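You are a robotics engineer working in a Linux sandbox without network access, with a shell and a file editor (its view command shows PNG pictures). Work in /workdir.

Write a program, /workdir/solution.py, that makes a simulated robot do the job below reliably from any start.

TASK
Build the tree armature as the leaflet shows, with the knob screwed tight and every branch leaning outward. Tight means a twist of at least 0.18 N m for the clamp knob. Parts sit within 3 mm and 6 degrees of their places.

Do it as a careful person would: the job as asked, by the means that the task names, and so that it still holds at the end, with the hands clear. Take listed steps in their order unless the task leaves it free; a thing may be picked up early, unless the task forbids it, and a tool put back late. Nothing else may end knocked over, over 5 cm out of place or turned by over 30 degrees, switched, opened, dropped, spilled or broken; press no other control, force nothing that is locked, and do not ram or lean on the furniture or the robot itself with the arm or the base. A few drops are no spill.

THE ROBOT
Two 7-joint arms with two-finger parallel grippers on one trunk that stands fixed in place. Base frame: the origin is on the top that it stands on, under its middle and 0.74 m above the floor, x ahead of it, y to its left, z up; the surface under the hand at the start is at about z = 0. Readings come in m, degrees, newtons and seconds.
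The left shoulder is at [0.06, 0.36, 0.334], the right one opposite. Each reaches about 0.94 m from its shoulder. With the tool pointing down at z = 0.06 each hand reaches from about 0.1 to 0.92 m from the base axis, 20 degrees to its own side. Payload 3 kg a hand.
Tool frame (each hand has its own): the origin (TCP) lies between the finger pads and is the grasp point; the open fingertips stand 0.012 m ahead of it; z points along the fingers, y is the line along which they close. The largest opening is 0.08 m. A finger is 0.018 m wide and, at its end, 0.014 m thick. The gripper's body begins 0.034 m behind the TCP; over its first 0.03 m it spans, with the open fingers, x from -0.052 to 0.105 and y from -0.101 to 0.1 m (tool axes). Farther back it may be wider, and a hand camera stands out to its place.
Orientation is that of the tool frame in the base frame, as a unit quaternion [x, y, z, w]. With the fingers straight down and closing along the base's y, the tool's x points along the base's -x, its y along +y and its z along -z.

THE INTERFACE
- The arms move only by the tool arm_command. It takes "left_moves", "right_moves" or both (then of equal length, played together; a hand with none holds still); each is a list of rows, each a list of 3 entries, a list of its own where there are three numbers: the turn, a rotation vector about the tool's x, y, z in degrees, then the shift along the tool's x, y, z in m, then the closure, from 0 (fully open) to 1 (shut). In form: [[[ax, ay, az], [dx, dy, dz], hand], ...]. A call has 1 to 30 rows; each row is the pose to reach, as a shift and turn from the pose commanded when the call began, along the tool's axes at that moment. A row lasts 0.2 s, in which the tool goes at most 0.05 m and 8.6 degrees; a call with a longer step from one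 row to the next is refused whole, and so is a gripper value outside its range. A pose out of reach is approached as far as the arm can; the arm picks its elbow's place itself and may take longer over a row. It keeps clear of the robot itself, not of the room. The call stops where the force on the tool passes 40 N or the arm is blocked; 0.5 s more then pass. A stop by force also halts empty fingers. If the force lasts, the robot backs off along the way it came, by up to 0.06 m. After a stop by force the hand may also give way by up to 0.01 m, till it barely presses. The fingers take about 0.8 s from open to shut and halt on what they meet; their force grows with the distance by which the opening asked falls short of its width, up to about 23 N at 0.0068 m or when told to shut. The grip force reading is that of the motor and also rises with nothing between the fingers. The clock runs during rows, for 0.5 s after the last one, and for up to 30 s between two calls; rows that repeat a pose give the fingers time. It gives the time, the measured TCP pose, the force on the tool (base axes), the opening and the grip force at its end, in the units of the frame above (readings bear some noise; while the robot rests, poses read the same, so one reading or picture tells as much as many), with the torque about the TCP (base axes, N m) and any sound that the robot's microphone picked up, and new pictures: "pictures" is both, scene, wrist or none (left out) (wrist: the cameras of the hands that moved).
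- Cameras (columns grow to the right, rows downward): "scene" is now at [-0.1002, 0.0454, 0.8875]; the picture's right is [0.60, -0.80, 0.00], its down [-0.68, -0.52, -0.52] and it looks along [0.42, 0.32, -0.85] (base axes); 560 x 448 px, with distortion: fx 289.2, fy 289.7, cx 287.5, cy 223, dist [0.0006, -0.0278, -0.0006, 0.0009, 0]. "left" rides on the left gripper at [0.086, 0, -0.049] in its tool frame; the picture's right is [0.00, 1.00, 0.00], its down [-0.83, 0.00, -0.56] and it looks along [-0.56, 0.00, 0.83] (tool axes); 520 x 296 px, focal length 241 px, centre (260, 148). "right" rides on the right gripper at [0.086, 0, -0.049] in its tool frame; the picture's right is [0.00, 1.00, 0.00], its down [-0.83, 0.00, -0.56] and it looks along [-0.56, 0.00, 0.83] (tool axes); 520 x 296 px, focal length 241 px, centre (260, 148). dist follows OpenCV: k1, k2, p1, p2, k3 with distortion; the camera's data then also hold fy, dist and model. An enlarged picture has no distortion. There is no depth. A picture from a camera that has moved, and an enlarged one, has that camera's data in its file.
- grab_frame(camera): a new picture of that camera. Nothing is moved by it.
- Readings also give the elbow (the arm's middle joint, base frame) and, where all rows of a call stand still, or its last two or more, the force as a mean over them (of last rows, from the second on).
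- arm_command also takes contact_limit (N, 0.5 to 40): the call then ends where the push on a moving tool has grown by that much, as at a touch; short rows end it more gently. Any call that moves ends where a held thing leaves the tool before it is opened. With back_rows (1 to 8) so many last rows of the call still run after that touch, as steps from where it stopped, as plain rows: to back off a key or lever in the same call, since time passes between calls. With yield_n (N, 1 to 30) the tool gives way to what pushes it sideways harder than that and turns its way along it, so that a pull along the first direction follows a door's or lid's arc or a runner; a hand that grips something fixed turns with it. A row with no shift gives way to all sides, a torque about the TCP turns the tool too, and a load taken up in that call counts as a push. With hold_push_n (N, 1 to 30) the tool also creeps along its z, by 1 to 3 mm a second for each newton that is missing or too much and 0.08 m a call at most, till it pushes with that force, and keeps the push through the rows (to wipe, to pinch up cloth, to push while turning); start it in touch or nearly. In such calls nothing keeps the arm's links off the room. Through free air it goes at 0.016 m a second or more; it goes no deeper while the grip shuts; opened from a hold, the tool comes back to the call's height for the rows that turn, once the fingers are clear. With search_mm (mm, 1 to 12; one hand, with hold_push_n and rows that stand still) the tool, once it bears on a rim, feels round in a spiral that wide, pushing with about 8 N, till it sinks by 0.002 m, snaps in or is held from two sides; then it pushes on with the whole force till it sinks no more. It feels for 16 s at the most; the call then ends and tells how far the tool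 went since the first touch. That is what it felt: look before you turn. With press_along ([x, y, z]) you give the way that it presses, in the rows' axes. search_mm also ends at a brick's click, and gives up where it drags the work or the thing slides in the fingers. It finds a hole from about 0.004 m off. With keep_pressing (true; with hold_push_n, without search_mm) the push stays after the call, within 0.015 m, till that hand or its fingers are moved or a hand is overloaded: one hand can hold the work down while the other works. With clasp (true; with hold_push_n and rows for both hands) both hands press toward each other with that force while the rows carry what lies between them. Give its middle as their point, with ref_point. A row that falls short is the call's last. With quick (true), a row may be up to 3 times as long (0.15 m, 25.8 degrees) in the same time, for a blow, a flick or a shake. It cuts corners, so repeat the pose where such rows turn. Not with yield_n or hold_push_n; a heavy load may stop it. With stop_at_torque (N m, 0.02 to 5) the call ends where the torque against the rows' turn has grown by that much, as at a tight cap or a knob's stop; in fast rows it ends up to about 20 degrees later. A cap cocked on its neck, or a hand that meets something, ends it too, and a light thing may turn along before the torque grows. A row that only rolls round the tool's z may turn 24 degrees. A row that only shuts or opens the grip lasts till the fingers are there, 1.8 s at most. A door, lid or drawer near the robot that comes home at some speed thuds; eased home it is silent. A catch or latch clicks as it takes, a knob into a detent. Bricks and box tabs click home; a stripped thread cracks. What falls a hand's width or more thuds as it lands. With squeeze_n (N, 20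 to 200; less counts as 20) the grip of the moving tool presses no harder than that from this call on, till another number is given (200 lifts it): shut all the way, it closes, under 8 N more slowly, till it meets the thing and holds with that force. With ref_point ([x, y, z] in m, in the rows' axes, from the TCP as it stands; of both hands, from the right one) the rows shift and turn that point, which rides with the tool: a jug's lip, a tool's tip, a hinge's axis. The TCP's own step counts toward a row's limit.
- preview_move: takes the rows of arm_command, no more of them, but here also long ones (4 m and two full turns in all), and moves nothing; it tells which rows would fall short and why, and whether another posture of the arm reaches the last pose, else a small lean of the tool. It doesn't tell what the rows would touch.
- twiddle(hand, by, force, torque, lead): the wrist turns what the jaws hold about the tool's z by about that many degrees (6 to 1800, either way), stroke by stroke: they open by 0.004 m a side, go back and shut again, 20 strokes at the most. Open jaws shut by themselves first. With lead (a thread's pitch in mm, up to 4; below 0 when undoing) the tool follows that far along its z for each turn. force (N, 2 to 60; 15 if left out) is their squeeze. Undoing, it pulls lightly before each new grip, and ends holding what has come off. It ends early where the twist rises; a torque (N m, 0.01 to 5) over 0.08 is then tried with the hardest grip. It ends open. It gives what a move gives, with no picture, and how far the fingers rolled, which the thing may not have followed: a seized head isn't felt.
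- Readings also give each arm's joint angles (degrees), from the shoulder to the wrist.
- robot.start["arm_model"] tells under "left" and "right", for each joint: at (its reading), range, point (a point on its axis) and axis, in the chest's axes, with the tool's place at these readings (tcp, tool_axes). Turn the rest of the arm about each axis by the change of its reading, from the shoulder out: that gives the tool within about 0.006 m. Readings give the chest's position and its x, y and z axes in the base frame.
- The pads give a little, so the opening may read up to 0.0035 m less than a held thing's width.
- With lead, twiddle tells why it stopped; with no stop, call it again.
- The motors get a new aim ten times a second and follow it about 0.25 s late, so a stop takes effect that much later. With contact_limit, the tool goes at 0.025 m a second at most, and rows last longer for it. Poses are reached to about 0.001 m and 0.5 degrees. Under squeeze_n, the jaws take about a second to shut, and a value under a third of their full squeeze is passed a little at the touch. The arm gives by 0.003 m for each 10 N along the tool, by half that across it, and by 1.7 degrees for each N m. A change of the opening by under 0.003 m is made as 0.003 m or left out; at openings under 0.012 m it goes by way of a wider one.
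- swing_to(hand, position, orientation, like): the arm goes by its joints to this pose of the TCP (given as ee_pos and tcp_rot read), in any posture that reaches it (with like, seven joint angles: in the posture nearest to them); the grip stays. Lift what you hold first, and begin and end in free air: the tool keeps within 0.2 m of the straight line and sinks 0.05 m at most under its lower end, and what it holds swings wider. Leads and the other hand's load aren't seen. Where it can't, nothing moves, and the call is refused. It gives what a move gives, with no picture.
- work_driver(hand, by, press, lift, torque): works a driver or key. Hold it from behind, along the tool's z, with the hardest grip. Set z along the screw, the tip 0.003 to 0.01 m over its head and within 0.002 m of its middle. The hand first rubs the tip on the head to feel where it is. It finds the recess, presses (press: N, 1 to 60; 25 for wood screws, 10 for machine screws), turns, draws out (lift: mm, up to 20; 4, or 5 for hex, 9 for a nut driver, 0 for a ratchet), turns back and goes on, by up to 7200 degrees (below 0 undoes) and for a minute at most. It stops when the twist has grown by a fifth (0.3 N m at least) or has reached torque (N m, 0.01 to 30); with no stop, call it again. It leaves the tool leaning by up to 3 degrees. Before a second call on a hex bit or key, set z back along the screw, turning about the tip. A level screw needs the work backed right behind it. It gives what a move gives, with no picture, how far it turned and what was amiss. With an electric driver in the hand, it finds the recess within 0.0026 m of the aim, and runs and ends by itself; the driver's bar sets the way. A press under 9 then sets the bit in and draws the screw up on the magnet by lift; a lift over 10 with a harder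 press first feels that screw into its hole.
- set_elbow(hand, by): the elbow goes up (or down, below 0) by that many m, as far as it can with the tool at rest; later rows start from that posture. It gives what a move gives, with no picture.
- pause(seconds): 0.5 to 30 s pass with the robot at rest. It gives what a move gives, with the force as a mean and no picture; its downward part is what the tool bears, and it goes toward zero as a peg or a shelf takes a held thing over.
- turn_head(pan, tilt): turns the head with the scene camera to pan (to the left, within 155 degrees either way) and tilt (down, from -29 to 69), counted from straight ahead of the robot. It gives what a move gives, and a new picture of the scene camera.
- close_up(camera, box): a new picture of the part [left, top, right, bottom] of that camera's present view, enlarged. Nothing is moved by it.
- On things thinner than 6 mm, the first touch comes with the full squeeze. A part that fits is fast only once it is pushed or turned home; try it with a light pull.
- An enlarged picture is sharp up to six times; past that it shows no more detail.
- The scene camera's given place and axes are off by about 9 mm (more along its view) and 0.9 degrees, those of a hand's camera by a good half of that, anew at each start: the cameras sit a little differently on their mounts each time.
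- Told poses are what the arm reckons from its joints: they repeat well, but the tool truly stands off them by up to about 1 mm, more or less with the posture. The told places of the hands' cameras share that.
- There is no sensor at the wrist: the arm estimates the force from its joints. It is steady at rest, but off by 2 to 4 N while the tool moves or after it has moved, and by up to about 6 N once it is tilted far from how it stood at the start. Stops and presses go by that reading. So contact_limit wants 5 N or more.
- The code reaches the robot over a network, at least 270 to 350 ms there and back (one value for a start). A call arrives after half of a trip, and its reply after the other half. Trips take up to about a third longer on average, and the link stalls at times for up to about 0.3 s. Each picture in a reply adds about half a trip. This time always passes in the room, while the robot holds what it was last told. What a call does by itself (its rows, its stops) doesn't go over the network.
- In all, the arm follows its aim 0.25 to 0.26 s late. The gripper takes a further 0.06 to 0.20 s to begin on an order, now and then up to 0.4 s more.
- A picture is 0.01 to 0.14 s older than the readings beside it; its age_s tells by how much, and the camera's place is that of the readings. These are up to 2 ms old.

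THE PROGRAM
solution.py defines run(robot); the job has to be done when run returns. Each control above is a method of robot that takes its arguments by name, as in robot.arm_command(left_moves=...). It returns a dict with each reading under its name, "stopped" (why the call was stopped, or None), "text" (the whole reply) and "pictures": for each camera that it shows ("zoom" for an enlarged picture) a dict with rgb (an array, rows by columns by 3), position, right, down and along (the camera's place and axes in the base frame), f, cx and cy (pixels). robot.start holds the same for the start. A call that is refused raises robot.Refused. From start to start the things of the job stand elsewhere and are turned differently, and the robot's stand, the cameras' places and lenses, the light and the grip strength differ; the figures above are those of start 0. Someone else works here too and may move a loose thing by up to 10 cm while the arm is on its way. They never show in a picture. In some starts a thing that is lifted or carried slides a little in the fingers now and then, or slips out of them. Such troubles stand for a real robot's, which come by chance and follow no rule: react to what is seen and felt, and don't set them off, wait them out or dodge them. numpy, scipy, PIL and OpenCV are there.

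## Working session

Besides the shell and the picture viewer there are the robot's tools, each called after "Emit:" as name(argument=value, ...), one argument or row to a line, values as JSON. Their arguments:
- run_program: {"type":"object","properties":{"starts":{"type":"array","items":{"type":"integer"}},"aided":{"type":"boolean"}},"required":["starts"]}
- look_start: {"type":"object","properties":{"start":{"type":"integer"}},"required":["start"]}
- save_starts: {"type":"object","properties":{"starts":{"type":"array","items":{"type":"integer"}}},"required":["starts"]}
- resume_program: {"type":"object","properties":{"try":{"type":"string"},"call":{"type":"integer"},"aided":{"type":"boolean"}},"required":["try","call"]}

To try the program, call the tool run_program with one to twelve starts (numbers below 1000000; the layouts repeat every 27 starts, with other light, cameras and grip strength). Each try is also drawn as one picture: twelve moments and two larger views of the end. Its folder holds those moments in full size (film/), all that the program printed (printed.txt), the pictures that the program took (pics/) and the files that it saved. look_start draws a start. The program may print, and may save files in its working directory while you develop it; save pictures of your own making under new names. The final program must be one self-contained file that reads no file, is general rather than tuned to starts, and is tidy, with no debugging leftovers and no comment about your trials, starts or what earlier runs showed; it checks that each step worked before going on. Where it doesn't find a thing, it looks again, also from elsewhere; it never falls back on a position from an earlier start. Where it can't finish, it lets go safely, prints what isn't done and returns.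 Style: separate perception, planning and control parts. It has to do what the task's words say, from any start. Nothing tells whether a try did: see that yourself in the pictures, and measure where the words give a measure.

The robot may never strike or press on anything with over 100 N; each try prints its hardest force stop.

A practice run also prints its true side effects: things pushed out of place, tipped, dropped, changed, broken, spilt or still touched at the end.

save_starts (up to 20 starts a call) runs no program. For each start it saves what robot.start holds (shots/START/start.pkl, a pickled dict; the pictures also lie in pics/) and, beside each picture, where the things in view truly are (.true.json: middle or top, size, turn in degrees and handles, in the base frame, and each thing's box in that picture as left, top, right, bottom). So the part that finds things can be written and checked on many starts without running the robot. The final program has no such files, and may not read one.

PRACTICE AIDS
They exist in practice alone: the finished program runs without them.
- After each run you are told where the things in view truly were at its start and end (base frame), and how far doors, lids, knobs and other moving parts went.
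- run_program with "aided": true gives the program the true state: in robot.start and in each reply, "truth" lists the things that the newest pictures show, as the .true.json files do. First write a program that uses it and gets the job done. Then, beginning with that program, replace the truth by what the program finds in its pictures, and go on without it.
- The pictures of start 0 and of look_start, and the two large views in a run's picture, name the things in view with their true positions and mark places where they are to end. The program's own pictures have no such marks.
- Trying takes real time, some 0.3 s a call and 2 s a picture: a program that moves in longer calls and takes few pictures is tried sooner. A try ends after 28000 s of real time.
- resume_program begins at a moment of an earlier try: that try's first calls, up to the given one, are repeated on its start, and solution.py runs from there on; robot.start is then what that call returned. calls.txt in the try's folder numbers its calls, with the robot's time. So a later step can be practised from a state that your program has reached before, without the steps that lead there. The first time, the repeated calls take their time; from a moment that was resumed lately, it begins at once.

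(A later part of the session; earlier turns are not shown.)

```bash
cd /workdir; ls; ls src dev; wc -l src/*; cat src/e_control.py
```

```text
dev
pics
runs
shots
solution.py
src
start0
tmp
dev:
__pycache__
calls.py
draw.py
ed.py
ex.py
fits.py
heldset.py
kin0.py
layouts.py
logs.py
logwrap.py
m1.py
m2.py
m3.py
meas.py
mk.sh
mont.py
mosaic.py
plans.py
plot.py
recset.py
t_br.py
t_conv.py
t_costs.py
t_flip.py
t_free.py
t_held.py
t_id.py
t_id2.py
t_leaf.py
t_lie.py
t_mock.py
t_plan.py
t_rec.py
t_ref.py
t_spot.py
t_support.py
tmp1.py
tmp2.py
tune.py

src:
a_geometry.py
b_models.py
c2_scene.py
c_perception.py
d1_kinematics.py
d2_planner.py
e_control.py
f_job.py
   85 src/a_geometry.py
  336 src/b_models.py
  174 src/c2_scene.py
  388 src/c_perception.py
   89 src/d1_kinematics.py
  329 src/d2_planner.py
  158 src/e_control.py
  333 src/f_job.py
 1892 total


# ------------------------------------------------------------------- control

class Trouble(Exception):
    """Something didn't go as planned."""


class Blocked(Trouble):
    """An arm has met something, or the end of its reach."""


class Link:
    """The connection to the robot, with its latest readings. A refusal is told like a stop."""

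    REFUSED = 'the call was refused'

    def __init__(self, robot):
        self.robot, self.reading = robot, robot.start

    def call(self, control, **arguments):
        try:
            reply = getattr(self.robot, control)(**arguments)
        except self.robot.Refused:
            reply = dict(self.robot.pause(seconds=0.5), stopped=self.REFUSED)
        if 'left_ee_pos' in reply:
            self.reading = reply
        return reply


class Hand:
    """One arm with its gripper and camera. `aim` is the pose that it was last told to reach."""

    def __init__(self, link, side):
        self.link, self.side = link, side
        self.kinematics = Kinematics(link.reading, side)
        self.camera = Camera(link.reading['pictures'][side], self.pose)
        self.aim, self.asked_opening = self.pose, 80
        self.load, self.load_width = None, 0

    @property
    def pose(self):
        position, rotation = (self.link.reading[self.side + name] for name in ('_ee_pos', '_tcp_rot'))
        return frame(1000 * np.array(position), Rotation.from_quat(rotation).as_matrix())

    @property
    def opening(self):
        return 1000 * self.link.reading[self.side + '_grip_width']

    @property
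    def posture(self):
        return np.array(self.link.reading[self.side + '_joint angles'])

    @property
    def hang(self):
        """How far the load hangs below the fingers."""
        return self.pose[2, 3] - self.load.corners[:, 2].min() if self.load else 0

    def is_near(self, pose, reach=60, angle=35):
        away = difference(self.pose, pose)
        return np.linalg.norm(away[:3]) < reach and np.linalg.norm(away[3:]) < angle

    def order(self, control, goal, **arguments):
        """Calls a control that is to end at a goal, and gives the reason if it was stopped."""
        stopped = self.link.call(control, **arguments).get('stopped')
        self.aim = goal if not stopped and self.is_near(goal, 3.5, 2) else self.pose
        if self.load and self.opening < self.load_width - 4:
            part, self.load = self.load, None
            part.lose()
            raise Trouble(f'the {part.name} has slipped out of the {self.side} hand')
        return stopped

    def rows(self, path):
        steps = [difference(self.aim, pose) for pose in path]
        rows = [[step[3:].tolist(), (step[:3] / 1000).tolist(), 1 - self.asked_opening / 80] for step in steps]
        return {self.side + '_moves': rows}

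    def can_follow(self, path):
        return 'fall short' not in self.link.call('preview_move', **self.rows(path))['text']

    def play(self, path, **options):
        return self.order('arm_command', path[-1], **self.rows(path), **options)

    def line(self, goal, stride):
        move = difference(self.aim, goal)
        count = int(max(np.linalg.norm(move[:3]) / stride, np.linalg.norm(move[3:]) / 7)) + 1
        return [self.aim @ nudge(move * share) for share in np.linspace(0, 1, min(count, 28) + 1)[1:]]

    def glide(self, goal, reach=5, angle=3):
        """Goes straight through free air, and comes to rest near the goal."""
        stopped = self.play(self.line(goal, 35) + [goal] * 2)
        if stopped or not self.is_near(goal, reach, angle):
            raise Blocked(f'the {self.side} hand did not get through: {stopped or "out of reach"}')

    def feel(self, goal, force=8):
        """Goes slowly, till it is there or meets something."""
        return self.play(self.line(goal, 5) + [goal], contact_limit=force)

    def hop(self, goal, posture):
        """Goes by the joints, and tells whether it could."""
        stopped = self.order('swing_to', goal, hand=self.side, position=(goal[:3, 3] / 1000).tolist(),
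                             orientation=Rotation.from_matrix(goal[:3, :3]).as_quat().tolist(), like=posture.tolist())
        if stopped not in (None, Link.REFUSED):
            raise Blocked(f'the {self.side} arm did not get through: {stopped}')
        return not stopped

    def swing(self, goal, posture):
        """Travels with the tool kept high: with the elbow up, or in small hops if the arm is tangled."""
        if abs(self.posture[2]) > 30:
            self.order('set_elbow', self.aim, hand=self.side, by=0.3)
        if self.pose[2, 3] - self.hang > TRAVEL_HEIGHT - 40 and self.hop(goal, posture):
            return True
        for stone in self.kinematics.stepping_stones(self.posture, posture, TRAVEL_HEIGHT + 30 + self.hang):
            self.hop(*stone)
        return self.hop(goal, posture)

    def set_jaws(self, opening):
        self.asked_opening = float(min(opening, 80))
        self.play([self.aim] * 3)

    def grasp(self, part, width):
        """Shuts the jaws. They hold the part if they have met something of its width."""
        self.set_jaws(0)
        if abs(self.opening + 1 - width) > 3.5:
            part.lose()
            raise Trouble(f'the grip missed the {part.name}')
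        part.missed_at, part.likely, part.views = [], [part.pose], []
        part.hand_to(self)
        self.load, self.load_width = part, self.opening

    def release(self, carrier, seat):
        """Leaves the load in a seat, and draws the fingers back and up."""
        part, self.load = self.load, None
        part.carrier, part.local = carrier, seat
        self.set_jaws(Grip(self.pose, self.opening + 1).opening)
        if lean(self.aim) < 145:
            self.glide(self.aim @ shift(z=-20))
        self.glide(raised(self.aim, HOVER))

    def back_off(self):
        """Frees empty fingers of whatever they have shut on, and rises from among the things."""
        if not self.load and self.asked_opening == 0:
            self.set_jaws(self.opening + 15)
        if self.pose[2, 3] < TRAVEL_HEIGHT - 50:
            self.glide(raised(self.pose, HOVER), HOVER, 30)

    def screw(self, degrees, lead, torque):
        """Turns what is between the jaws clockwise, and tells whether it reached the torque."""
        stopped = self.order('twiddle', self.aim, hand=self.side, by=degrees, lead=lead, torque=torque)
        self.aim, self.asked_opening = self.pose, self.opening
        return 'torque asked' in (stopped or '')

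    def look(self, points=None):
        """Takes a picture without distortion, enlarged round the points if any are given."""
        reply = self.link.call('close_up', camera=self.side, box=self.camera.box(self.pose, points))
        if 'zoom' not in reply.get('pictures', ()):
            raise Trouble(f'the {self.side} camera gave no picture')
        return View(reply['pictures']['zoom'], self.camera, self.pose, self.opening)
```

```bash
cd /workdir; cat src/f_job.py
```

```text
# ----------------------------------------------------------------------- job

STATIONS = [('right', 370, 40, -90), ('right', 370, 40, 180), ('right', 370, 40, 0),
            ('left', 400, 430, 90), ('left', 400, 430, 180), ('left', 400, 430, -90), ('left', 400, 430, 0)]
MORE_STATIONS = [('left', 330, 600, 90), ('left', 330, 600, 0), ('left', 450, 250, 180), ('left', 450, 250, 0),
                 ('right', 300, 100, 0), ('right', 300, -60, 180), ('right', 450, -60, 180)]
SIDES = (180, 60, 300, 0, 120, 240)
TRIES, TIME_LIMIT = 7, 2800
AIMING_OFFSETS = [(0, 0), (0, 0), (1.2, 0), (-1.2, 0), (0, 1.2), (0, -1.2), (2.4, 0), (-2.4, 0), (0, 2.4), (0, -2.4)]
THREAD_LEAD, KNOB_TORQUE, KNOB_HOME = 1.25, 0.3, 142


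class Job:
    """Builds the armature step by step, and looks whether each step has worked."""

    def __init__(self, robot):
        self.link = Link(robot)
        self.hands = {side: Hand(self.link, side) for side in ('left', 'right')}
        self.scene = Scene()
        self.planner = Planner(self.scene, list(self.hands.values()))
        self.done, self.knob_is_tight = [], False

    # Getting about

    def follow(self, route):
        """Brings a hand to a route's hover, and tells whether the arm could do so and go on."""
        hand = route.hand
        if np.isinf(route.cost):
            return False
        try:
            near = hand.is_near(route.hover, angle=12)
            if not near:
                hand.glide(self.planner.lookout(hand, hand.pose, hand.posture, hand.hang), 130, 180)
                near = hand.swing(route.lookout, route.posture)
            if near and hand.can_follow([route.hover, route.goal, route.hover, route.lookout]):
                hand.glide(route.hover)
                return True
        except Blocked:
            self.planner.failed.append(route)
            raise
        self.planner.failed.append(route)
        return False

    def travel(self, route):
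        """Follows a route with the other hand out of the way."""
        for hand, parking in self.planner.parking.items():
            if hand is not route.hand and not hand.is_near(parking.goal, 10, 10) and not self.follow(parking):
                raise Trouble(f'the {hand.side} hand does not get out of the way')
        return self.follow(route)

    def attempt(self, action, *arguments):
        """Repeats an action after a trouble, a few times at most."""
        for number in range(1, TRIES + 1):
            try:
                for hand in self.hands.values() if number > 1 else ():
                    hand.back_off()
                return action(*arguments)
            except Trouble as trouble:
                if number == TRIES or (number > 1 and self.link.reading['clock'] > TIME_LIMIT):
                    raise
                print(f'Trying again: {trouble}')

    # Looking

    def stations(self, places):
        for side, x, y, yaw in places:
            yield self.planner.station(self.hands[side], pointing_down(x, y, 320, yaw))

    def survey(self):
        views = [route.hand.look() for route in self.stations(STATIONS) if self.travel(route)]
        self.scene.calibrate(views)
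        self.search(views, MORE_STATIONS)
        self.planner.fence_in()

    def search(self, views=(), places=STATIONS + MORE_STATIONS):
        """Looks round where a thing was missed, then from one place after another, till none is missing."""
        views, missing = list(views), self.scene.missing
        nearby = (self.planner.overlooking(thing.missed_at[0][:3, 3], yaw)
                  for thing in missing() if thing.missed_at for yaw in SIDES)
        for route in itertools.chain(nearby, self.stations(places)) if missing() else ():
            if self.travel(route):
                views.append(route.hand.look())
                self.scene.find(views, 0.7 if len(views) < 4 else 0.6)
            if not missing():
                return
        self.scene.find(views, 0.45)
        if self.scene.leaflet in missing():
            self.scene.things.remove(self.scene.leaflet)
        if missing():
            raise Trouble('not found: ' + ', '.join(thing.name for thing in missing()))

    def sight(self, hand, thing, focus=None):
        """Finds a thing exactly, from the one on the table upwards. Tells whether it was seen."""
        scene, root = self.scene, thing.root
        view = hand.look(root.corners)
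        if scene.shows(view, root) and not scene.verify(view, root):
            root.lose()
            return False
        if thing is root:
            return True
        view = hand.look(thing.corners if focus is None else focus)
        if thing is not scene.post and thing.rides_on(scene.post):
            scene.verify(view, scene.post)
        return scene.verify(view, thing)

    def sight_load(self, hand):
        """Measures how the part sits in the fingers."""
        if not self.scene.refit(hand.look(hand.load.corners), hand.load, HELD_SLACK, hand.pose):
            print(f'The {hand.load.name} is not seen clearly in the fingers')

    # Handling parts

    def reach(self, part, onward=None, tilts=TILTS):
        """Brings a hand down round a part, after a close look at it."""
        seen = False
        for _ in range(8):
            self.search()
            route = self.planner.picking(part, onward, tilts)
            if route is None:
                self.make_room(part, onward)
            elif seen and route.hand.is_near(route.hover, 15):
                break
            seen = route is not None and self.travel(route)
            if seen:
                route.hand.set_jaws(route.grip.opening)
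                if not self.sight(route.hand, part):
                    self.miss(part)
                seen = part.pose is not None
        else:
            raise Trouble(f'the {part.name} is not seen clearly')
        hand = route.hand
        if hand.asked_opening != route.grip.opening:
            hand.set_jaws(route.grip.opening)
        hand.glide(route.hover)
        hand.feel(route.goal)
        if not hand.is_near(route.goal, 2.5, 2):
            self.planner.failed.append(route)
            self.miss(part)
            raise Trouble(f'the fingers did not get round the {part.name}')
        return route

    def holds(self, part):
        return part.carrier in self.hands.values()

    def done_parts(self):
        return [step.part for step in self.done]

    def miss(self, part):
        """Has a part looked for anew, unless it is built in already."""
        if part not in self.done_parts():
            part.lose()

    def make_room(self, part, onward):
        """Moves a part that has no usable grip, or else a neighbour of it."""
        step = self.planner.relaying(part, onward) if part.carrier is None and part.kind is not BOARD else None
        step = step or self.planner.clearing(part)
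        if step is None:
            self.planner.failed.clear()
            self.miss(part)
            raise Trouble(f'the {part.name} is out of reach')
        self.set_down(step)

    def fetch(self, step):
        """Lifts a step's part, unless it is held already, and brings it over a seat."""
        part = step.part
        if not self.holds(part):
            self.empty_hands()
            route = self.reach(part, self.planner.carrying(step))
            route.hand.grasp(part, route.grip.width)
            part.likely += step.landings()
            route.hand.glide(raised(route.goal, HOVER))
        self.search()
        for _ in range(4):
            seat, route = self.planner.delivering(step)
            if self.travel(route):
                return route.hand, seat
        raise Trouble(f'there is no way for the {part.name} to its place')

    def set_down(self, step):
        hand, seat = self.fetch(step)
        hand.glide(step.pose(seat, 35) @ inverse(step.part.local))
        hand.feel(step.pose(seat, -2) @ inverse(step.part.local))
        hand.release(None, seat)

    def empty_hands(self):
        """Puts down what a hand still holds: on a free place, or a rod back where it was taken."""
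        for hand in self.hands.values():
            if hand.load:
                step = self.planner.setting_down(hand.load)
                if hand.load not in self.scene.small_parts:
                    step.seats += hand.load.likely[:1]
                self.set_down(step)

    def insert(self, hand, step, seat, offset):
        """Lowers the held part onto its seat, and tells whether it went on.

        Where it stops on the rim, that height tells its distance from the camera better than a picture,
        or how far it has slid down the fingers.
        """
        def tool(height):
            return step.pose(seat, height) @ shift(*offset) @ inverse(part.local)

        part = step.part
        hand.glide(tool(step.hover))
        hand.feel(tool(step.release or -4))
        height = difference(step.pose(seat, 0), part.pose)[2]
        if height < step.release + min(9, step.entry - 1):
            return True
        error = step.entry - 1 - height
        way = unit(part.pose[:3, 3] - (hand.pose @ hand.camera.mount)[:3, 3]) if abs(error) < 8 else hand.pose[:3, 2]
        if 1.5 < abs(error) < 30 and way[2] < -0.5:
            part.pose = frame(way / way[2] * error) @ part.pose
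        hand.glide(raised(hand.pose, max(step.hover - height, 20)))
        return False

    # The steps

    def place_board(self):
        """Drags the board to where both hands can work over it."""
        board = self.scene.board
        self.empty_hands()
        for _ in range(8):
            self.search()
            drag = self.planner.dragging()
            if drag is None:
                return
            lane, offset, in_the_way = drag
            if in_the_way:
                self.set_down(self.planner.setting_down(in_the_way[0], lane))
                continue
            start = board.pose
            route = self.reach(board, lambda hand, grip: self.planner.pushing(hand, grip, offset))
            hand = route.hand
            hand.grasp(board, route.grip.width)
            if distance(start, board.pose) < 8:
                hand.feel(frame(offset) @ hand.aim, 25)
            hand.release(None, board.pose)
            self.sight(hand, board)

    def mount(self, step):
        """Puts a step's part in its seat, and makes sure that it is there."""
        part = step.part
        for offset in AIMING_OFFSETS:
            self.search()
            if not self.holds(part) and step.is_done():
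                part.hand_to(step.carrier)
                return
            if self.holds(part) and self.planner.delivering(step)[1].cost > COST_LIMIT:
                self.empty_hands()
            hand, seat = self.fetch(step)
            mouth = [(x, y, z) for x, y in rectangle(50, 50) for z in (-30, 5)]
            self.sight(hand, step.carrier, apply(step.pose(seat, step.entry), mouth))
            if step.carrier.pose is not None:
                self.sight_load(hand)
                if self.insert(hand, step, seat, offset):
                    hand.release(step.carrier, seat)
                    if not (self.sight(hand, part) and step.is_done()):
                        part.lose()
        self.empty_hands()
        part.lose()
        raise Trouble(f'the {part.name} does not go on')

    def tighten(self):
        """Screws the knob down till the twist rises, and looks whether it is home."""
        knob = self.scene.knob
        hand = self.reach(knob, tilts=(0,)).hand
        height = hand.pose[2, 3]
        stiff = any(hand.screw(600, THREAD_LEAD, KNOB_TORQUE) for _ in range(10))
        knob.local = shift(z=KNOB_HOME if stiff else max(KNOB_HOME, knob.local[2, 3] + hand.pose[2, 3] - height))
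        hand.glide(raised(hand.pose, HOVER))
        self.sight(hand, knob)
        if not stiff or knob.local[2, 3] > KNOB_HOME + 3:
            raise Trouble('the knob is not tight')
        self.knob_is_tight = True

    def inspect(self):
        """Looks at the branches from all sides, and puts back any that is not in its place."""
        scene = self.scene
        doubtful = [step for step in self.done if step.part in scene.branches]
        for yaw in SIDES:
            self.search()
            route = self.planner.overlooking(scene.board.middle, yaw)
            if doubtful and self.travel(route) and self.sight(route.hand, scene.post):
                view = route.hand.look(np.vstack([step.part.corners for step in doubtful]))
                doubtful = [step for step in doubtful if not (scene.verify(view, step.part) and step.is_done())]
        for step in doubtful:
            self.done.remove(step)
            step.part.lose()
            self.attempt(self.mount, step)
            self.done.append(step)

    def build(self):
        self.attempt(self.survey)
        self.attempt(self.place_board)
        put_off = []
        for step in itertools.chain(assembly_steps(self.scene), put_off):
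            try:
                self.attempt(self.mount, step)
            except Trouble:
                if step in put_off or step.part not in self.scene.branches:
                    raise
                put_off.append(step)
                continue
            self.done.append(step)
            if step.part is self.scene.knob:
                self.attempt(self.tighten)
        self.attempt(self.inspect)

    def withdraw(self):
        """Lets go of everything, and takes both hands clear."""
        self.scene.things = self.scene.known()
        self.empty_hands()
        for hand, parking in self.planner.parking.items():
            hand.back_off()
            self.follow(parking)

    def left_to_do(self):
        scene = self.scene
        parts = [scene.post, *scene.small_parts, *scene.branches]
        tasks = [f'fit the {part.name}' for part in parts if part not in self.done_parts()]
        return tasks + ['tighten the knob'] * (not self.knob_is_tight)


def run(robot):
    job = Job(robot)
    for phase in (job.build, lambda: job.attempt(job.withdraw)):
        try:
            phase()
        except Trouble as trouble:
            print(f'Giving up: {trouble}')
    print('Not done: ' + ', '.join(job.left_to_do()) if job.left_to_do() else 'The armature is built.')
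```

```bash
cd /workdir; cat src/d2_planner.py src/d1_kinematics.py
```

```text
TILTS = (0, 15, -15, 30, -30, 45, 60)
HOVER = 80
COST_LIMIT = 30
TRAVEL_HEIGHT = 305
LINK_RADIUS = 75
TABLE = Thing('table', Kind(Shape()), None, np.eye(4))
HEAD_POLE = np.array([(0, 0, z, 70) for z in range(0, 900, 80)])
HAND_BODY = np.array([*((x, y, -45, 11) for x in (-11, 11) for y in range(-90, 91, 12)),
                      *((0, y, z, 25) for y in range(-78, 79, 26) for z in (-65, -90)),
                      (87, 0, -49, 19), (55, 0, -75, 12), (-37, 0, -63, 16), (-37, 0, -80, 16),
                      (0, 0, -135, 50), (0, 0, -200, 55)])
FINGER = ((4, 8), (10, 8), (4, 0), (10, 0), (11, -8), (4, -12), (15, -16), (19, -24), (6, -24), (22, -30))


def placed(pose, balls):
    return np.c_[apply(pose, balls[:, :3]), balls[:, 3]]


def hand_balls(tool, opening):
    """Balls (centre and radius) that fill a gripper with its fingers, camera and wrist."""
    fingers = [(x, side * (opening / 2 + out), z, 4) for side in (1, -1) for out, z in FINGER for x in (-5, 5)]
    return placed(tool, np.vstack([fingers, HAND_BODY]))


def link_balls(kinematics, postures):
    """Balls along the upper arm and the forearm, for each posture."""
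    joints = kinematics.forward(postures)[0]
    spans = [(0, 3, 0.5), (0, 3, 1), (3, 4, 0.25), (3, 4, 0.5), (3, 4, 0.75), (3, 4, 1)]
    centres = np.stack([joints[:, a] + (joints[:, b] - joints[:, a]) * share for a, b, share in spans], 1)
    return np.dstack([centres, np.full(centres.shape[:2], LINK_RADIUS)])


def base_balls(kinematics):
    x, y, z = kinematics.shoulder
    return np.array([(x, y, 50, 95), (x, y, 130, 78), (x, y, 220, 85), (x, y, z, 130)])


def ball_gaps(balls, others):
    """How far each ball is from the nearest of the other balls."""
    return (np.linalg.norm(balls[:, None, :3] - others[:, :3], axis=2) - others[:, 3]).min(1) - balls[:, 3]


def thing_gaps(balls, things):
    """How far each ball is from the nearest of the things."""
    gaps = np.full(len(balls), np.inf)
    for thing in things:
        near = np.linalg.norm(balls[:, :3] - thing.middle, axis=1) < thing.shape.radius + balls[:, 3] + 30
        if near.any():
            gaps[near] = np.minimum(gaps[near], thing.gap(balls[near, :3]))
    return gaps - balls[:, 3]


def lowest(balls):
    return (balls[:, 2] - balls[:, 3]).min()


def crowding(gap, wanted):
    return np.where(gap > 0, 4 * np.maximum(1 - gap / wanted, 0) ** 2, np.inf)


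def table_grid(xs, ys):
    return level(np.array(list(itertools.product(xs, ys))), 0.0)


def outline_of(points):
    return cv2.convexHull(np.array(points, np.float32)[:, :2].round(1))[:, 0].astype(float)


def footprint(thing):
    """Points along a thing's outline, just above the table."""
    hull = outline_of(thing.corners)
    sides = [np.linspace(a, b, int(np.linalg.norm(b - a) / 12) + 2) for a, b in zip(hull, np.roll(hull, 1, 0))]
    return level(np.vstack(sides), 8)


def turned(seat, step, span=360):
    return [turn(Z, angle) @ seat for angle in range(0, span, step)]


class Step:
    """A part's way onto its carrier.

    `seats` are its possible final poses in the carrier's frame. It can first touch at
    `entry` above the seat, is sighted from `view` above that and let go at `release`.
    """

    def __init__(self, part, carrier, seats, entry, view, release=0):
        self.part, self.carrier, self.seats = part, carrier, seats
        self.entry, self.hover, self.release = entry, entry + view, release

    def pose(self, seat, height):
        return self.carrier.pose @ raised(seat, height)

    def is_done(self):
        """Whether the part sits in a seat. Its turn counts only where the square fit leaves a choice."""
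        errors = (inverse(self.pose(seat, 0)) @ self.part.pose for seat in self.seats)
        return any(np.linalg.norm(error[:3, 3]) < 3 and lean(error) < 6
                   and (self.part.kind.symmetry <= 90 or abs(heading(error)) < 20) for error in errors)

    def landings(self):
        """Where the part may end if it slips over its place: in a seat, or caught on the post's shoulder."""
        seats = self.seats[:4]
        if self.carrier.kind is POST:
            seats += turned(shift(z=141), 15, self.part.kind.symmetry)
        return [self.carrier.pose @ seat for seat in seats]


def assembly_steps(scene):
    """The leaflet's steps in their order. Each is worked out once the one before it is done."""
    def onto_post(part, height, seats=None):
        release = max(0, 127 - height - part.kind.grips[0].pose[2, 3])
        return Step(part, scene.post, seats or turned(shift(z=height), 90), 153 - height, 50, release)

    yield Step(scene.post, scene.board, turned(shift(z=25), 90), 20, 30)
    for ring, height in zip(scene.rings, (24, 40, 56)):
        yield onto_post(ring, height)
    yield onto_post(scene.lower_hub, 72)
    yield onto_post(scene.spacer, 92)
    crosswise = [seat for seat in turned(shift(z=122), 90) if abs((scene.post.pose @ seat)[1, 0]) > 0.7]
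    yield onto_post(scene.upper_hub, 122, crosswise)
    yield Step(scene.knob, scene.post, turned(shift(z=149.4), 30), 3.6, 40)
    for branches, hub, radius in ((scene.long_branches, scene.lower_hub, 43),
                                  (scene.short_branches, scene.upper_hub, 26)):
        for branch, angle in zip(branches, (0, 180, 90, 270)):
            yield Step(branch, hub, [turn(Z, angle) @ shift(radius, 0, 3)], 17, 30)


class Route:
    """A hand's way down to a goal: from a lookout at the travelling height by way of a hover."""

    def __init__(self, hand, goal=None, hover=None):
        self.hand, self.goal, self.hover = hand, goal, hover
        self.cost, self.lookout, self.posture, self.grip = np.inf, None, None, None


class Planner:
    """Chooses hands, grips and postures that are within reach and clear of everything."""

    def __init__(self, scene, hands):
        self.scene, self.hands, self.failed, self.fence = scene, hands, [], (-np.inf, np.inf)
        self.parking, self.surroundings = {}, {hand: HEAD_POLE for hand in hands}
        for hand in hands:
            x, y, _ = hand.kinematics.shoulder
            self.parking[hand] = self.station(hand, pointing_down(x + 290, y + (280 if y > 0 else 30), 340, 180))
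        for hand, other in itertools.permutations(hands):
            parked = self.parking[other]
            self.surroundings[hand] = np.vstack([HEAD_POLE, base_balls(other.kinematics), hand_balls(parked.goal, 80),
                                                 link_balls(other.kinematics, parked.posture)[0]])

    def fence_in(self):
        """Notes the strip of table that the job's things take up; beside it stand other things."""
        across = np.concatenate([thing.corners[:, 1] for thing in self.scene.known()])
        self.fence = across.min() - 40, across.max() + 40

    def aloof(self, position):
        """The position moved out to a distance from the shoulders that leaves the arms room."""
        for hand in self.hands:
            outward = (position - hand.kinematics.shoulder) * (1, 1, 0)
            position = position + unit(outward) * max(0, 320 - np.linalg.norm(outward))
        return position

    def lookout(self, hand, pose, posture, hang):
        """The pose from which a hand travels: high up, with the wrist turned away from its limits."""
        arm, hang = hand.kinematics, max(hang, pose[2, 3] - lowest(hand_balls(pose, 80)))
        position = self.aloof(np.r_[pose[:2, 3], max(pose[2, 3], TRAVEL_HEIGHT + hang)])
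        easing = np.clip(posture[6], arm.low[6] + 60, arm.high[6] - 60) - posture[6]
        return frame(position) @ turn(Z, easing * arm.roll_axis(pose)[2]) @ frame(rotation=pose[:3, :3])

    def stance(self, hand, pose, opening, things, before=None):
        """The cost of a tool pose, and the best posture for it that is akin to the one before."""
        arm, robot, balls = hand.kinematics, self.surroundings[hand], hand_balls(pose, opening)
        cost = 2.5 * crowding(ball_gaps(balls, np.vstack([robot, base_balls(arm)])).min(), 30)
        cost += crowding(thing_gaps(balls, things).min(), 10)
        if np.isinf(cost) or lowest(balls) < 1 or not len(postures := arm.postures(pose)):
            return np.inf, None
        across = balls[balls[:, 2] < 150, 1]
        cost += (np.abs(across - np.clip(across, *self.fence)).max(initial=0) / 40) ** 2
        strain = arm.strain(postures) + (0 if before is None else (((postures - before) / 150) ** 2).sum(1))
        order = strain.argsort()[:30]
        links = link_balls(arm, postures[order]).reshape(-1, 4)
        gaps = np.minimum(ball_gaps(links, robot), thing_gaps(links, things)).reshape(len(order), -1).min(1)
        strain = strain[order] + crowding(gaps, 40)
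        return cost + strain.min() / 2, postures[order[strain.argmin()]]

    def route(self, hand, goal, hover, opening, part=None, hang=0):
        """Rates the way to a tool pose and picks the posture to begin it with."""
        route, things = Route(hand, goal, hover), self.scene.known(part)
        total = sum(COST_LIMIT for failed in self.failed if failed.hand is hand
                    and np.abs(difference(failed.goal, goal)).max() < 10)

        def way():
            yield from (goal, hover)
            route.lookout = self.lookout(hand, hover, route.posture, hang)
            yield from (hover @ nudge(difference(hover, route.lookout) / 2), route.lookout)

        for pose in way():
            cost, route.posture = self.stance(hand, pose, opening, things, route.posture)
            total += cost
            if np.isinf(total):
                break
        route.cost = float(total)
        return route

    def station(self, hand, pose):
        return self.route(hand, pose, pose, 80, hand.load)

    def reluctance(self, hand):
        """The price of using a hand that is parked or loaded."""
        return 2 * hand.is_near(self.parking[hand].goal) + 8 * (hand.load is not None)

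    def overlooking(self, point, yaw):
        """The best route to a pose from which a camera looks down on a point from one side."""
        pose = pointing_down(*point[:2], TRAVEL_HEIGHT + 15, yaw) @ shift(x=50) @ turn(Y, 15)
        pose[:3, 3] = self.aloof(np.minimum(pose[:3, 3], (520, np.inf, np.inf)))
        routes = [self.station(hand, pose) for hand in self.hands]
        return min(routes, key=lambda route: route.cost + self.reluctance(route.hand))

    def placing(self, hand, grip, step):
        """The best seat for a part that is held by this grip, and the route to it."""
        routes = [self.route(hand, step.pose(seat, step.release) @ grip.pose, step.pose(seat, step.hover) @ grip.pose,
                             grip.opening, step.part, grip.pose[2, 3]) for seat in step.seats]
        return min(zip(step.seats, routes), key=lambda pair: pair[1].cost, default=(None, Route(hand)))

    def is_clear(self, goal, hover, opening):
        """Whether a hand can go straight from a hover to a goal without brushing anything."""
        balls = hand_balls(goal, opening)
        rise = np.r_[hover[:3, 3] - goal[:3, 3], 0]
        swept = np.vstack([balls + share * rise for share in (0, 0.12, 0.25, 0.4, 0.6)])
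        return lowest(balls) > 1 and thing_gaps(swept, self.scene.known()).min() > -1

    def picking(self, part, onward=None, tilts=TILTS, least=COST_LIMIT):
        """The best route to a grip on a part, or None; `onward` rates what a hand then has to do."""
        grips = [grip.variant(tilt, narrow) for grip in part.kind.grips for tilt in tilts for narrow in (False, True)]
        best = None
        for grip in sorted(grips, key=lambda grip: grip.cost):
            goal = part.pose @ grip.pose
            hover = frame(HOVER * unit(Z - goal[2, 1] * goal[:3, 1])) @ goal
            if grip.cost > least or lean(goal) < 115 or not self.is_clear(goal, hover, grip.opening):
                continue
            for hand in self.hands:
                route = self.route(hand, goal, hover, grip.opening, part)
                route.grip = grip
                cost = grip.cost + route.cost + 10 * goal[2, 1] ** 2 + 1.5 * (not hand.is_near(hover))
                if cost < least and onward:
                    cost += onward(hand, grip)
                if cost < least:
                    best, least = route, cost
        return best

    def delivering(self, step):
        """The best seat for a step's part as it is held now, and the route to it."""
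        hand = step.part.carrier
        return self.placing(hand, Grip(inverse(step.part.local), hand.opening), step)

    def carrying(self, step):
        """Rates a hand and a grip by how well they bring a step's part to its seat."""
        return lambda hand, grip: self.placing(hand, grip, step)[1].cost

    def dragging(self):
        """How to drag the board to where both arms reach it well: its lane, its shift and the
        parts in the way. None if there is nothing to be gained."""
        board, (left, right) = self.scene.board, (hand.kinematics.shoulder for hand in self.hands)
        outlines = {thing: footprint(thing) for thing in self.scene.known(board) if not thing.carrier}
        shifts = table_grid(range(-260, 261, 10), range(-260, 261, 10))
        cramped = 400 - np.linalg.norm((board.pose[:3, 3] + shifts - left)[:, :2], axis=1)
        stretched = np.linalg.norm((board.pose[:3, 3] + shifts - right)[:, :2], axis=1) - 730
        costs = (np.maximum([cramped, stretched], 0) ** 2).sum(0) / 30 ** 2 + (shifts ** 2).sum(1) / 180 ** 2
        best, least = None, costs[len(costs) // 2] - 2
        for cost, offset in sorted(zip(costs, shifts), key=first):
            if cost > least:
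                break
            swept = Shape().prism(outline_of([*board.corners, *(board.corners + offset)]), 0, 20, edges=())
            lane, in_the_way = Thing('lane', Kind(swept), None, np.eye(4)), []
            for thing, points in outlines.items():
                if lane.gap(points).min() < min(12, board.gap(points).min() - 0.5):
                    in_the_way.append(thing)
                    cost += 1.3 if thing.kind.grips else np.inf
                else:
                    cost += (max(25 - board.gap(points - offset).min(), 0) / 18) ** 2
            if cost < least:
                best, least = (lane, offset, in_the_way), cost
        return best

    def pushing(self, hand, grip, offset):
        """Rates a grip for dragging the board. Along the pads, the socket would slide."""
        board = self.scene.board
        goal = frame(offset) @ board.pose @ grip.pose
        sliding = (unit(offset) @ goal[:3, 0]) ** 2
        return self.route(hand, goal, raised(goal, HOVER), grip.opening, board).cost + 3 * sliding

    def setting_down(self, part, *keep_clear):
        """The step that puts a part on a free place among the job's things."""
        spots = table_grid(range(160, 521, 20), range(0, 721, 20))
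        room = np.min([thing.gap(spots + 8 * Z) for thing in [*self.scene.known(part), *keep_clear]], axis=0)
        room = np.minimum(room - part.shape.radius, 60)
        for hand in self.hands:
            room = np.minimum(room, np.linalg.norm((spots - hand.kinematics.shoulder)[:, :2], axis=1) / 3 - 50)
        rest = part.kind.resting(part.likely[0] if part.carrier in self.hands else part.pose)
        rest = shift(*-apply(rest, part.shape.middle)[:2]) @ rest
        worth, seats = room - np.linalg.norm(spots - part.middle, axis=1) / 30, []
        for _ in range(4):
            best = spots[worth.argmax()]
            if room[worth.argmax()] > 10:
                seats += [frame(best) @ seat for seat in turned(rest, 90 if lean(rest) < 45 else 45)]
            worth[np.linalg.norm(spots - best, axis=1) < 120] = -np.inf
        return Step(part, TABLE, seats, 0, HOVER)

    def relaying(self, part, onward):
        """The step that lays a part down anew, such that it can then be gripped for its way onward."""
        for least in (18, COST_LIMIT) if self.picking(part) else ():
            for seat in self.setting_down(part).seats:
                step, pose, part.pose = Step(part, TABLE, [seat], 0, HOVER), part.pose, seat
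                handy = self.picking(part, onward, least=least)
                part.pose = pose
                if handy and self.picking(part, self.carrying(step)):
                    return step
        return None

    def clearing(self, part):
        """The step that moves the nearest loose neighbour of a part to a free place."""
        loose = [thing for thing in self.scene.small_parts if thing.carrier is None and thing is not part]
        for thing in sorted(loose, key=lambda thing: distance(thing.pose, part.pose)):
            if distance(thing.pose, part.pose) < 200:
                step = self.setting_down(thing, part)
                if self.picking(thing, self.carrying(step)):
                    return step
        return None

# ------------------------------------------------------------------ planning

def angle_about(axis, u, v):
    """The angle that turns u towards v about the axis."""
    return np.arctan2(np.cross(u, v) @ axis, (u * v).sum(-1) - (u @ axis) * (v @ axis))


def two_angles(a, b, u, v, branch):
    """Angles about a and b such that turning u about b, then about a, gives v."""
    ab, normal = a @ b, np.cross(a, b)
    middle = (((v @ a) - ab * (u @ b))[:, None] * a + ((u @ b) - ab * (v @ a))[:, None] * b) / (1 - ab ** 2)
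    with np.errstate(invalid='ignore'):
        middle += (branch * np.sqrt((u * u).sum(-1) - (middle * middle).sum(-1)))[:, None] * unit(normal)
    return angle_about(a, middle, v), angle_about(b, u, middle)


def rotate(rotations, vectors):
    return (rotations @ vectors[..., None])[..., 0]


class Kinematics:
    """An arm with a ball shoulder and crossing wrist axes. Joint angles are in degrees."""

    def __init__(self, start, side):
        model = start['arm_model'][side]
        chest = frame(1000 * np.array(start['chest position']), np.array(start['chest axes']).T)
        axes = Rotation.from_matrix(np.array(model['tool_axes']).T).as_matrix()
        self.rest = np.array(model['at'], float)
        self.low, self.high = np.array(model['range'], float).T
        self.points = apply(chest, 1000 * np.array(model['point']))
        self.axes = unit(np.array(model['axis']) @ chest[:3, :3].T)
        self.tool = chest @ frame(1000 * np.array(model['tcp']), axes)
        self.shoulder = self.points[0]

    def forward(self, postures):
        """Joint points (n, 7, 3) and tool poses (n, 4, 4) of several postures."""
        angles = np.radians(np.atleast_2d(postures) - self.rest)
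        poses = np.tile(np.eye(4), (len(angles), 1, 1))
        joints = []
        for axis, point, angle in zip(self.axes, self.points, angles.T):
            joints.append(poses[:, :3, :3] @ point + poses[:, :3, 3])
            poses[:, :3, :3] = poses[:, :3, :3] @ spin(axis, angle)
            poses[:, :3, 3] = joints[-1] - poses[:, :3, :3] @ point
        return np.stack(joints, 1), poses @ self.tool

    def postures(self, goal):
        """All postures that reach a tool pose, swept over the angle of the last joint."""
        a, (shoulder, _, _, elbow, wrist, _, flange) = self.axes, self.points
        rolls = np.radians(np.arange(self.low[6], self.high[6], 2.0) - self.rest[6])
        q7, wrist_side, shoulder_side = (g.ravel() for g in np.meshgrid(rolls, (1, -1), (1, -1)))
        change = goal @ inverse(self.tool)
        whole = change[:3, :3] @ spin(a[6], -q7)
        reach = apply(change, flange) + whole @ (wrist - flange) - shoulder
        fore, upper = wrist - elbow, shoulder - elbow
        lengths = np.linalg.norm(fore), np.linalg.norm(upper)
        with np.errstate(invalid='ignore'):
            bend = np.arccos((fore @ fore + upper @ upper - (reach * reach).sum(-1)) / (2 * np.prod(lengths)))
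        folded = angle_about(a[3], fore, upper)
        q4 = folded - np.sign(folded) * bend
        back = rotate(whole.transpose(0, 2, 1), -reach)
        q5, q6 = two_angles(a[4], a[5], back, spin(a[3], -q4) @ upper - fore, wrist_side)
        ball = whole @ (spin(a[3], q4) @ spin(a[4], q5) @ spin(a[5], q6)).transpose(0, 2, 1)
        q1, q2 = two_angles(a[0], a[1], np.tile(a[2], (len(q7), 1)), ball @ a[2], shoulder_side)
        last = (spin(a[0], q1) @ spin(a[1], q2)).transpose(0, 2, 1) @ ball
        q3 = angle_about(a[2], a[1], last @ a[1])
        found = np.degrees(np.c_[q1, q2, q3, q4, q5, q6, q7]) + self.rest
        found = (found - self.low) % 360 + self.low
        return found[((found > self.low + 2) & (found < self.high - 2)).all(1)]

    def strain(self, postures):
        """How awkward postures are: near a joint's limit, twisted, or with the arm or the wrist straight."""
        margin = np.minimum(postures - self.low, self.high - postures)
        margin[:, 3] = np.minimum(2 * margin[:, 3], postures[:, 3] - 30)
        twist = (postures[:, 2] / 60) ** 2 + (postures[:, 4] / 70) ** 2 + np.maximum(1 - np.abs(postures[:, 5]) / 20, 0)
        return 2 * np.maximum(24 / np.maximum(margin, 0.5) - 1, 0).sum(1) + twist

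    def stepping_stones(self, start, end, height):
        """Poses and postures that lead from one posture to another, each with the arm raised to a height."""
        for posture in np.linspace(start, end, 7)[:-1]:
            upright = np.r_[posture[0], 0, posture[2], 90, posture[4:]]
            postures = np.linspace(posture, upright, 20)
            poses = self.forward(postures)[1]
            index = np.argmax(np.minimum(poses[:, 2, 3], height))
            yield poses[index], postures[index]

    def roll_axis(self, tool):
        """The axis of the last joint, with the tool in this pose."""
        return (tool @ inverse(self.tool))[:3, :3] @ self.axes[6]
```

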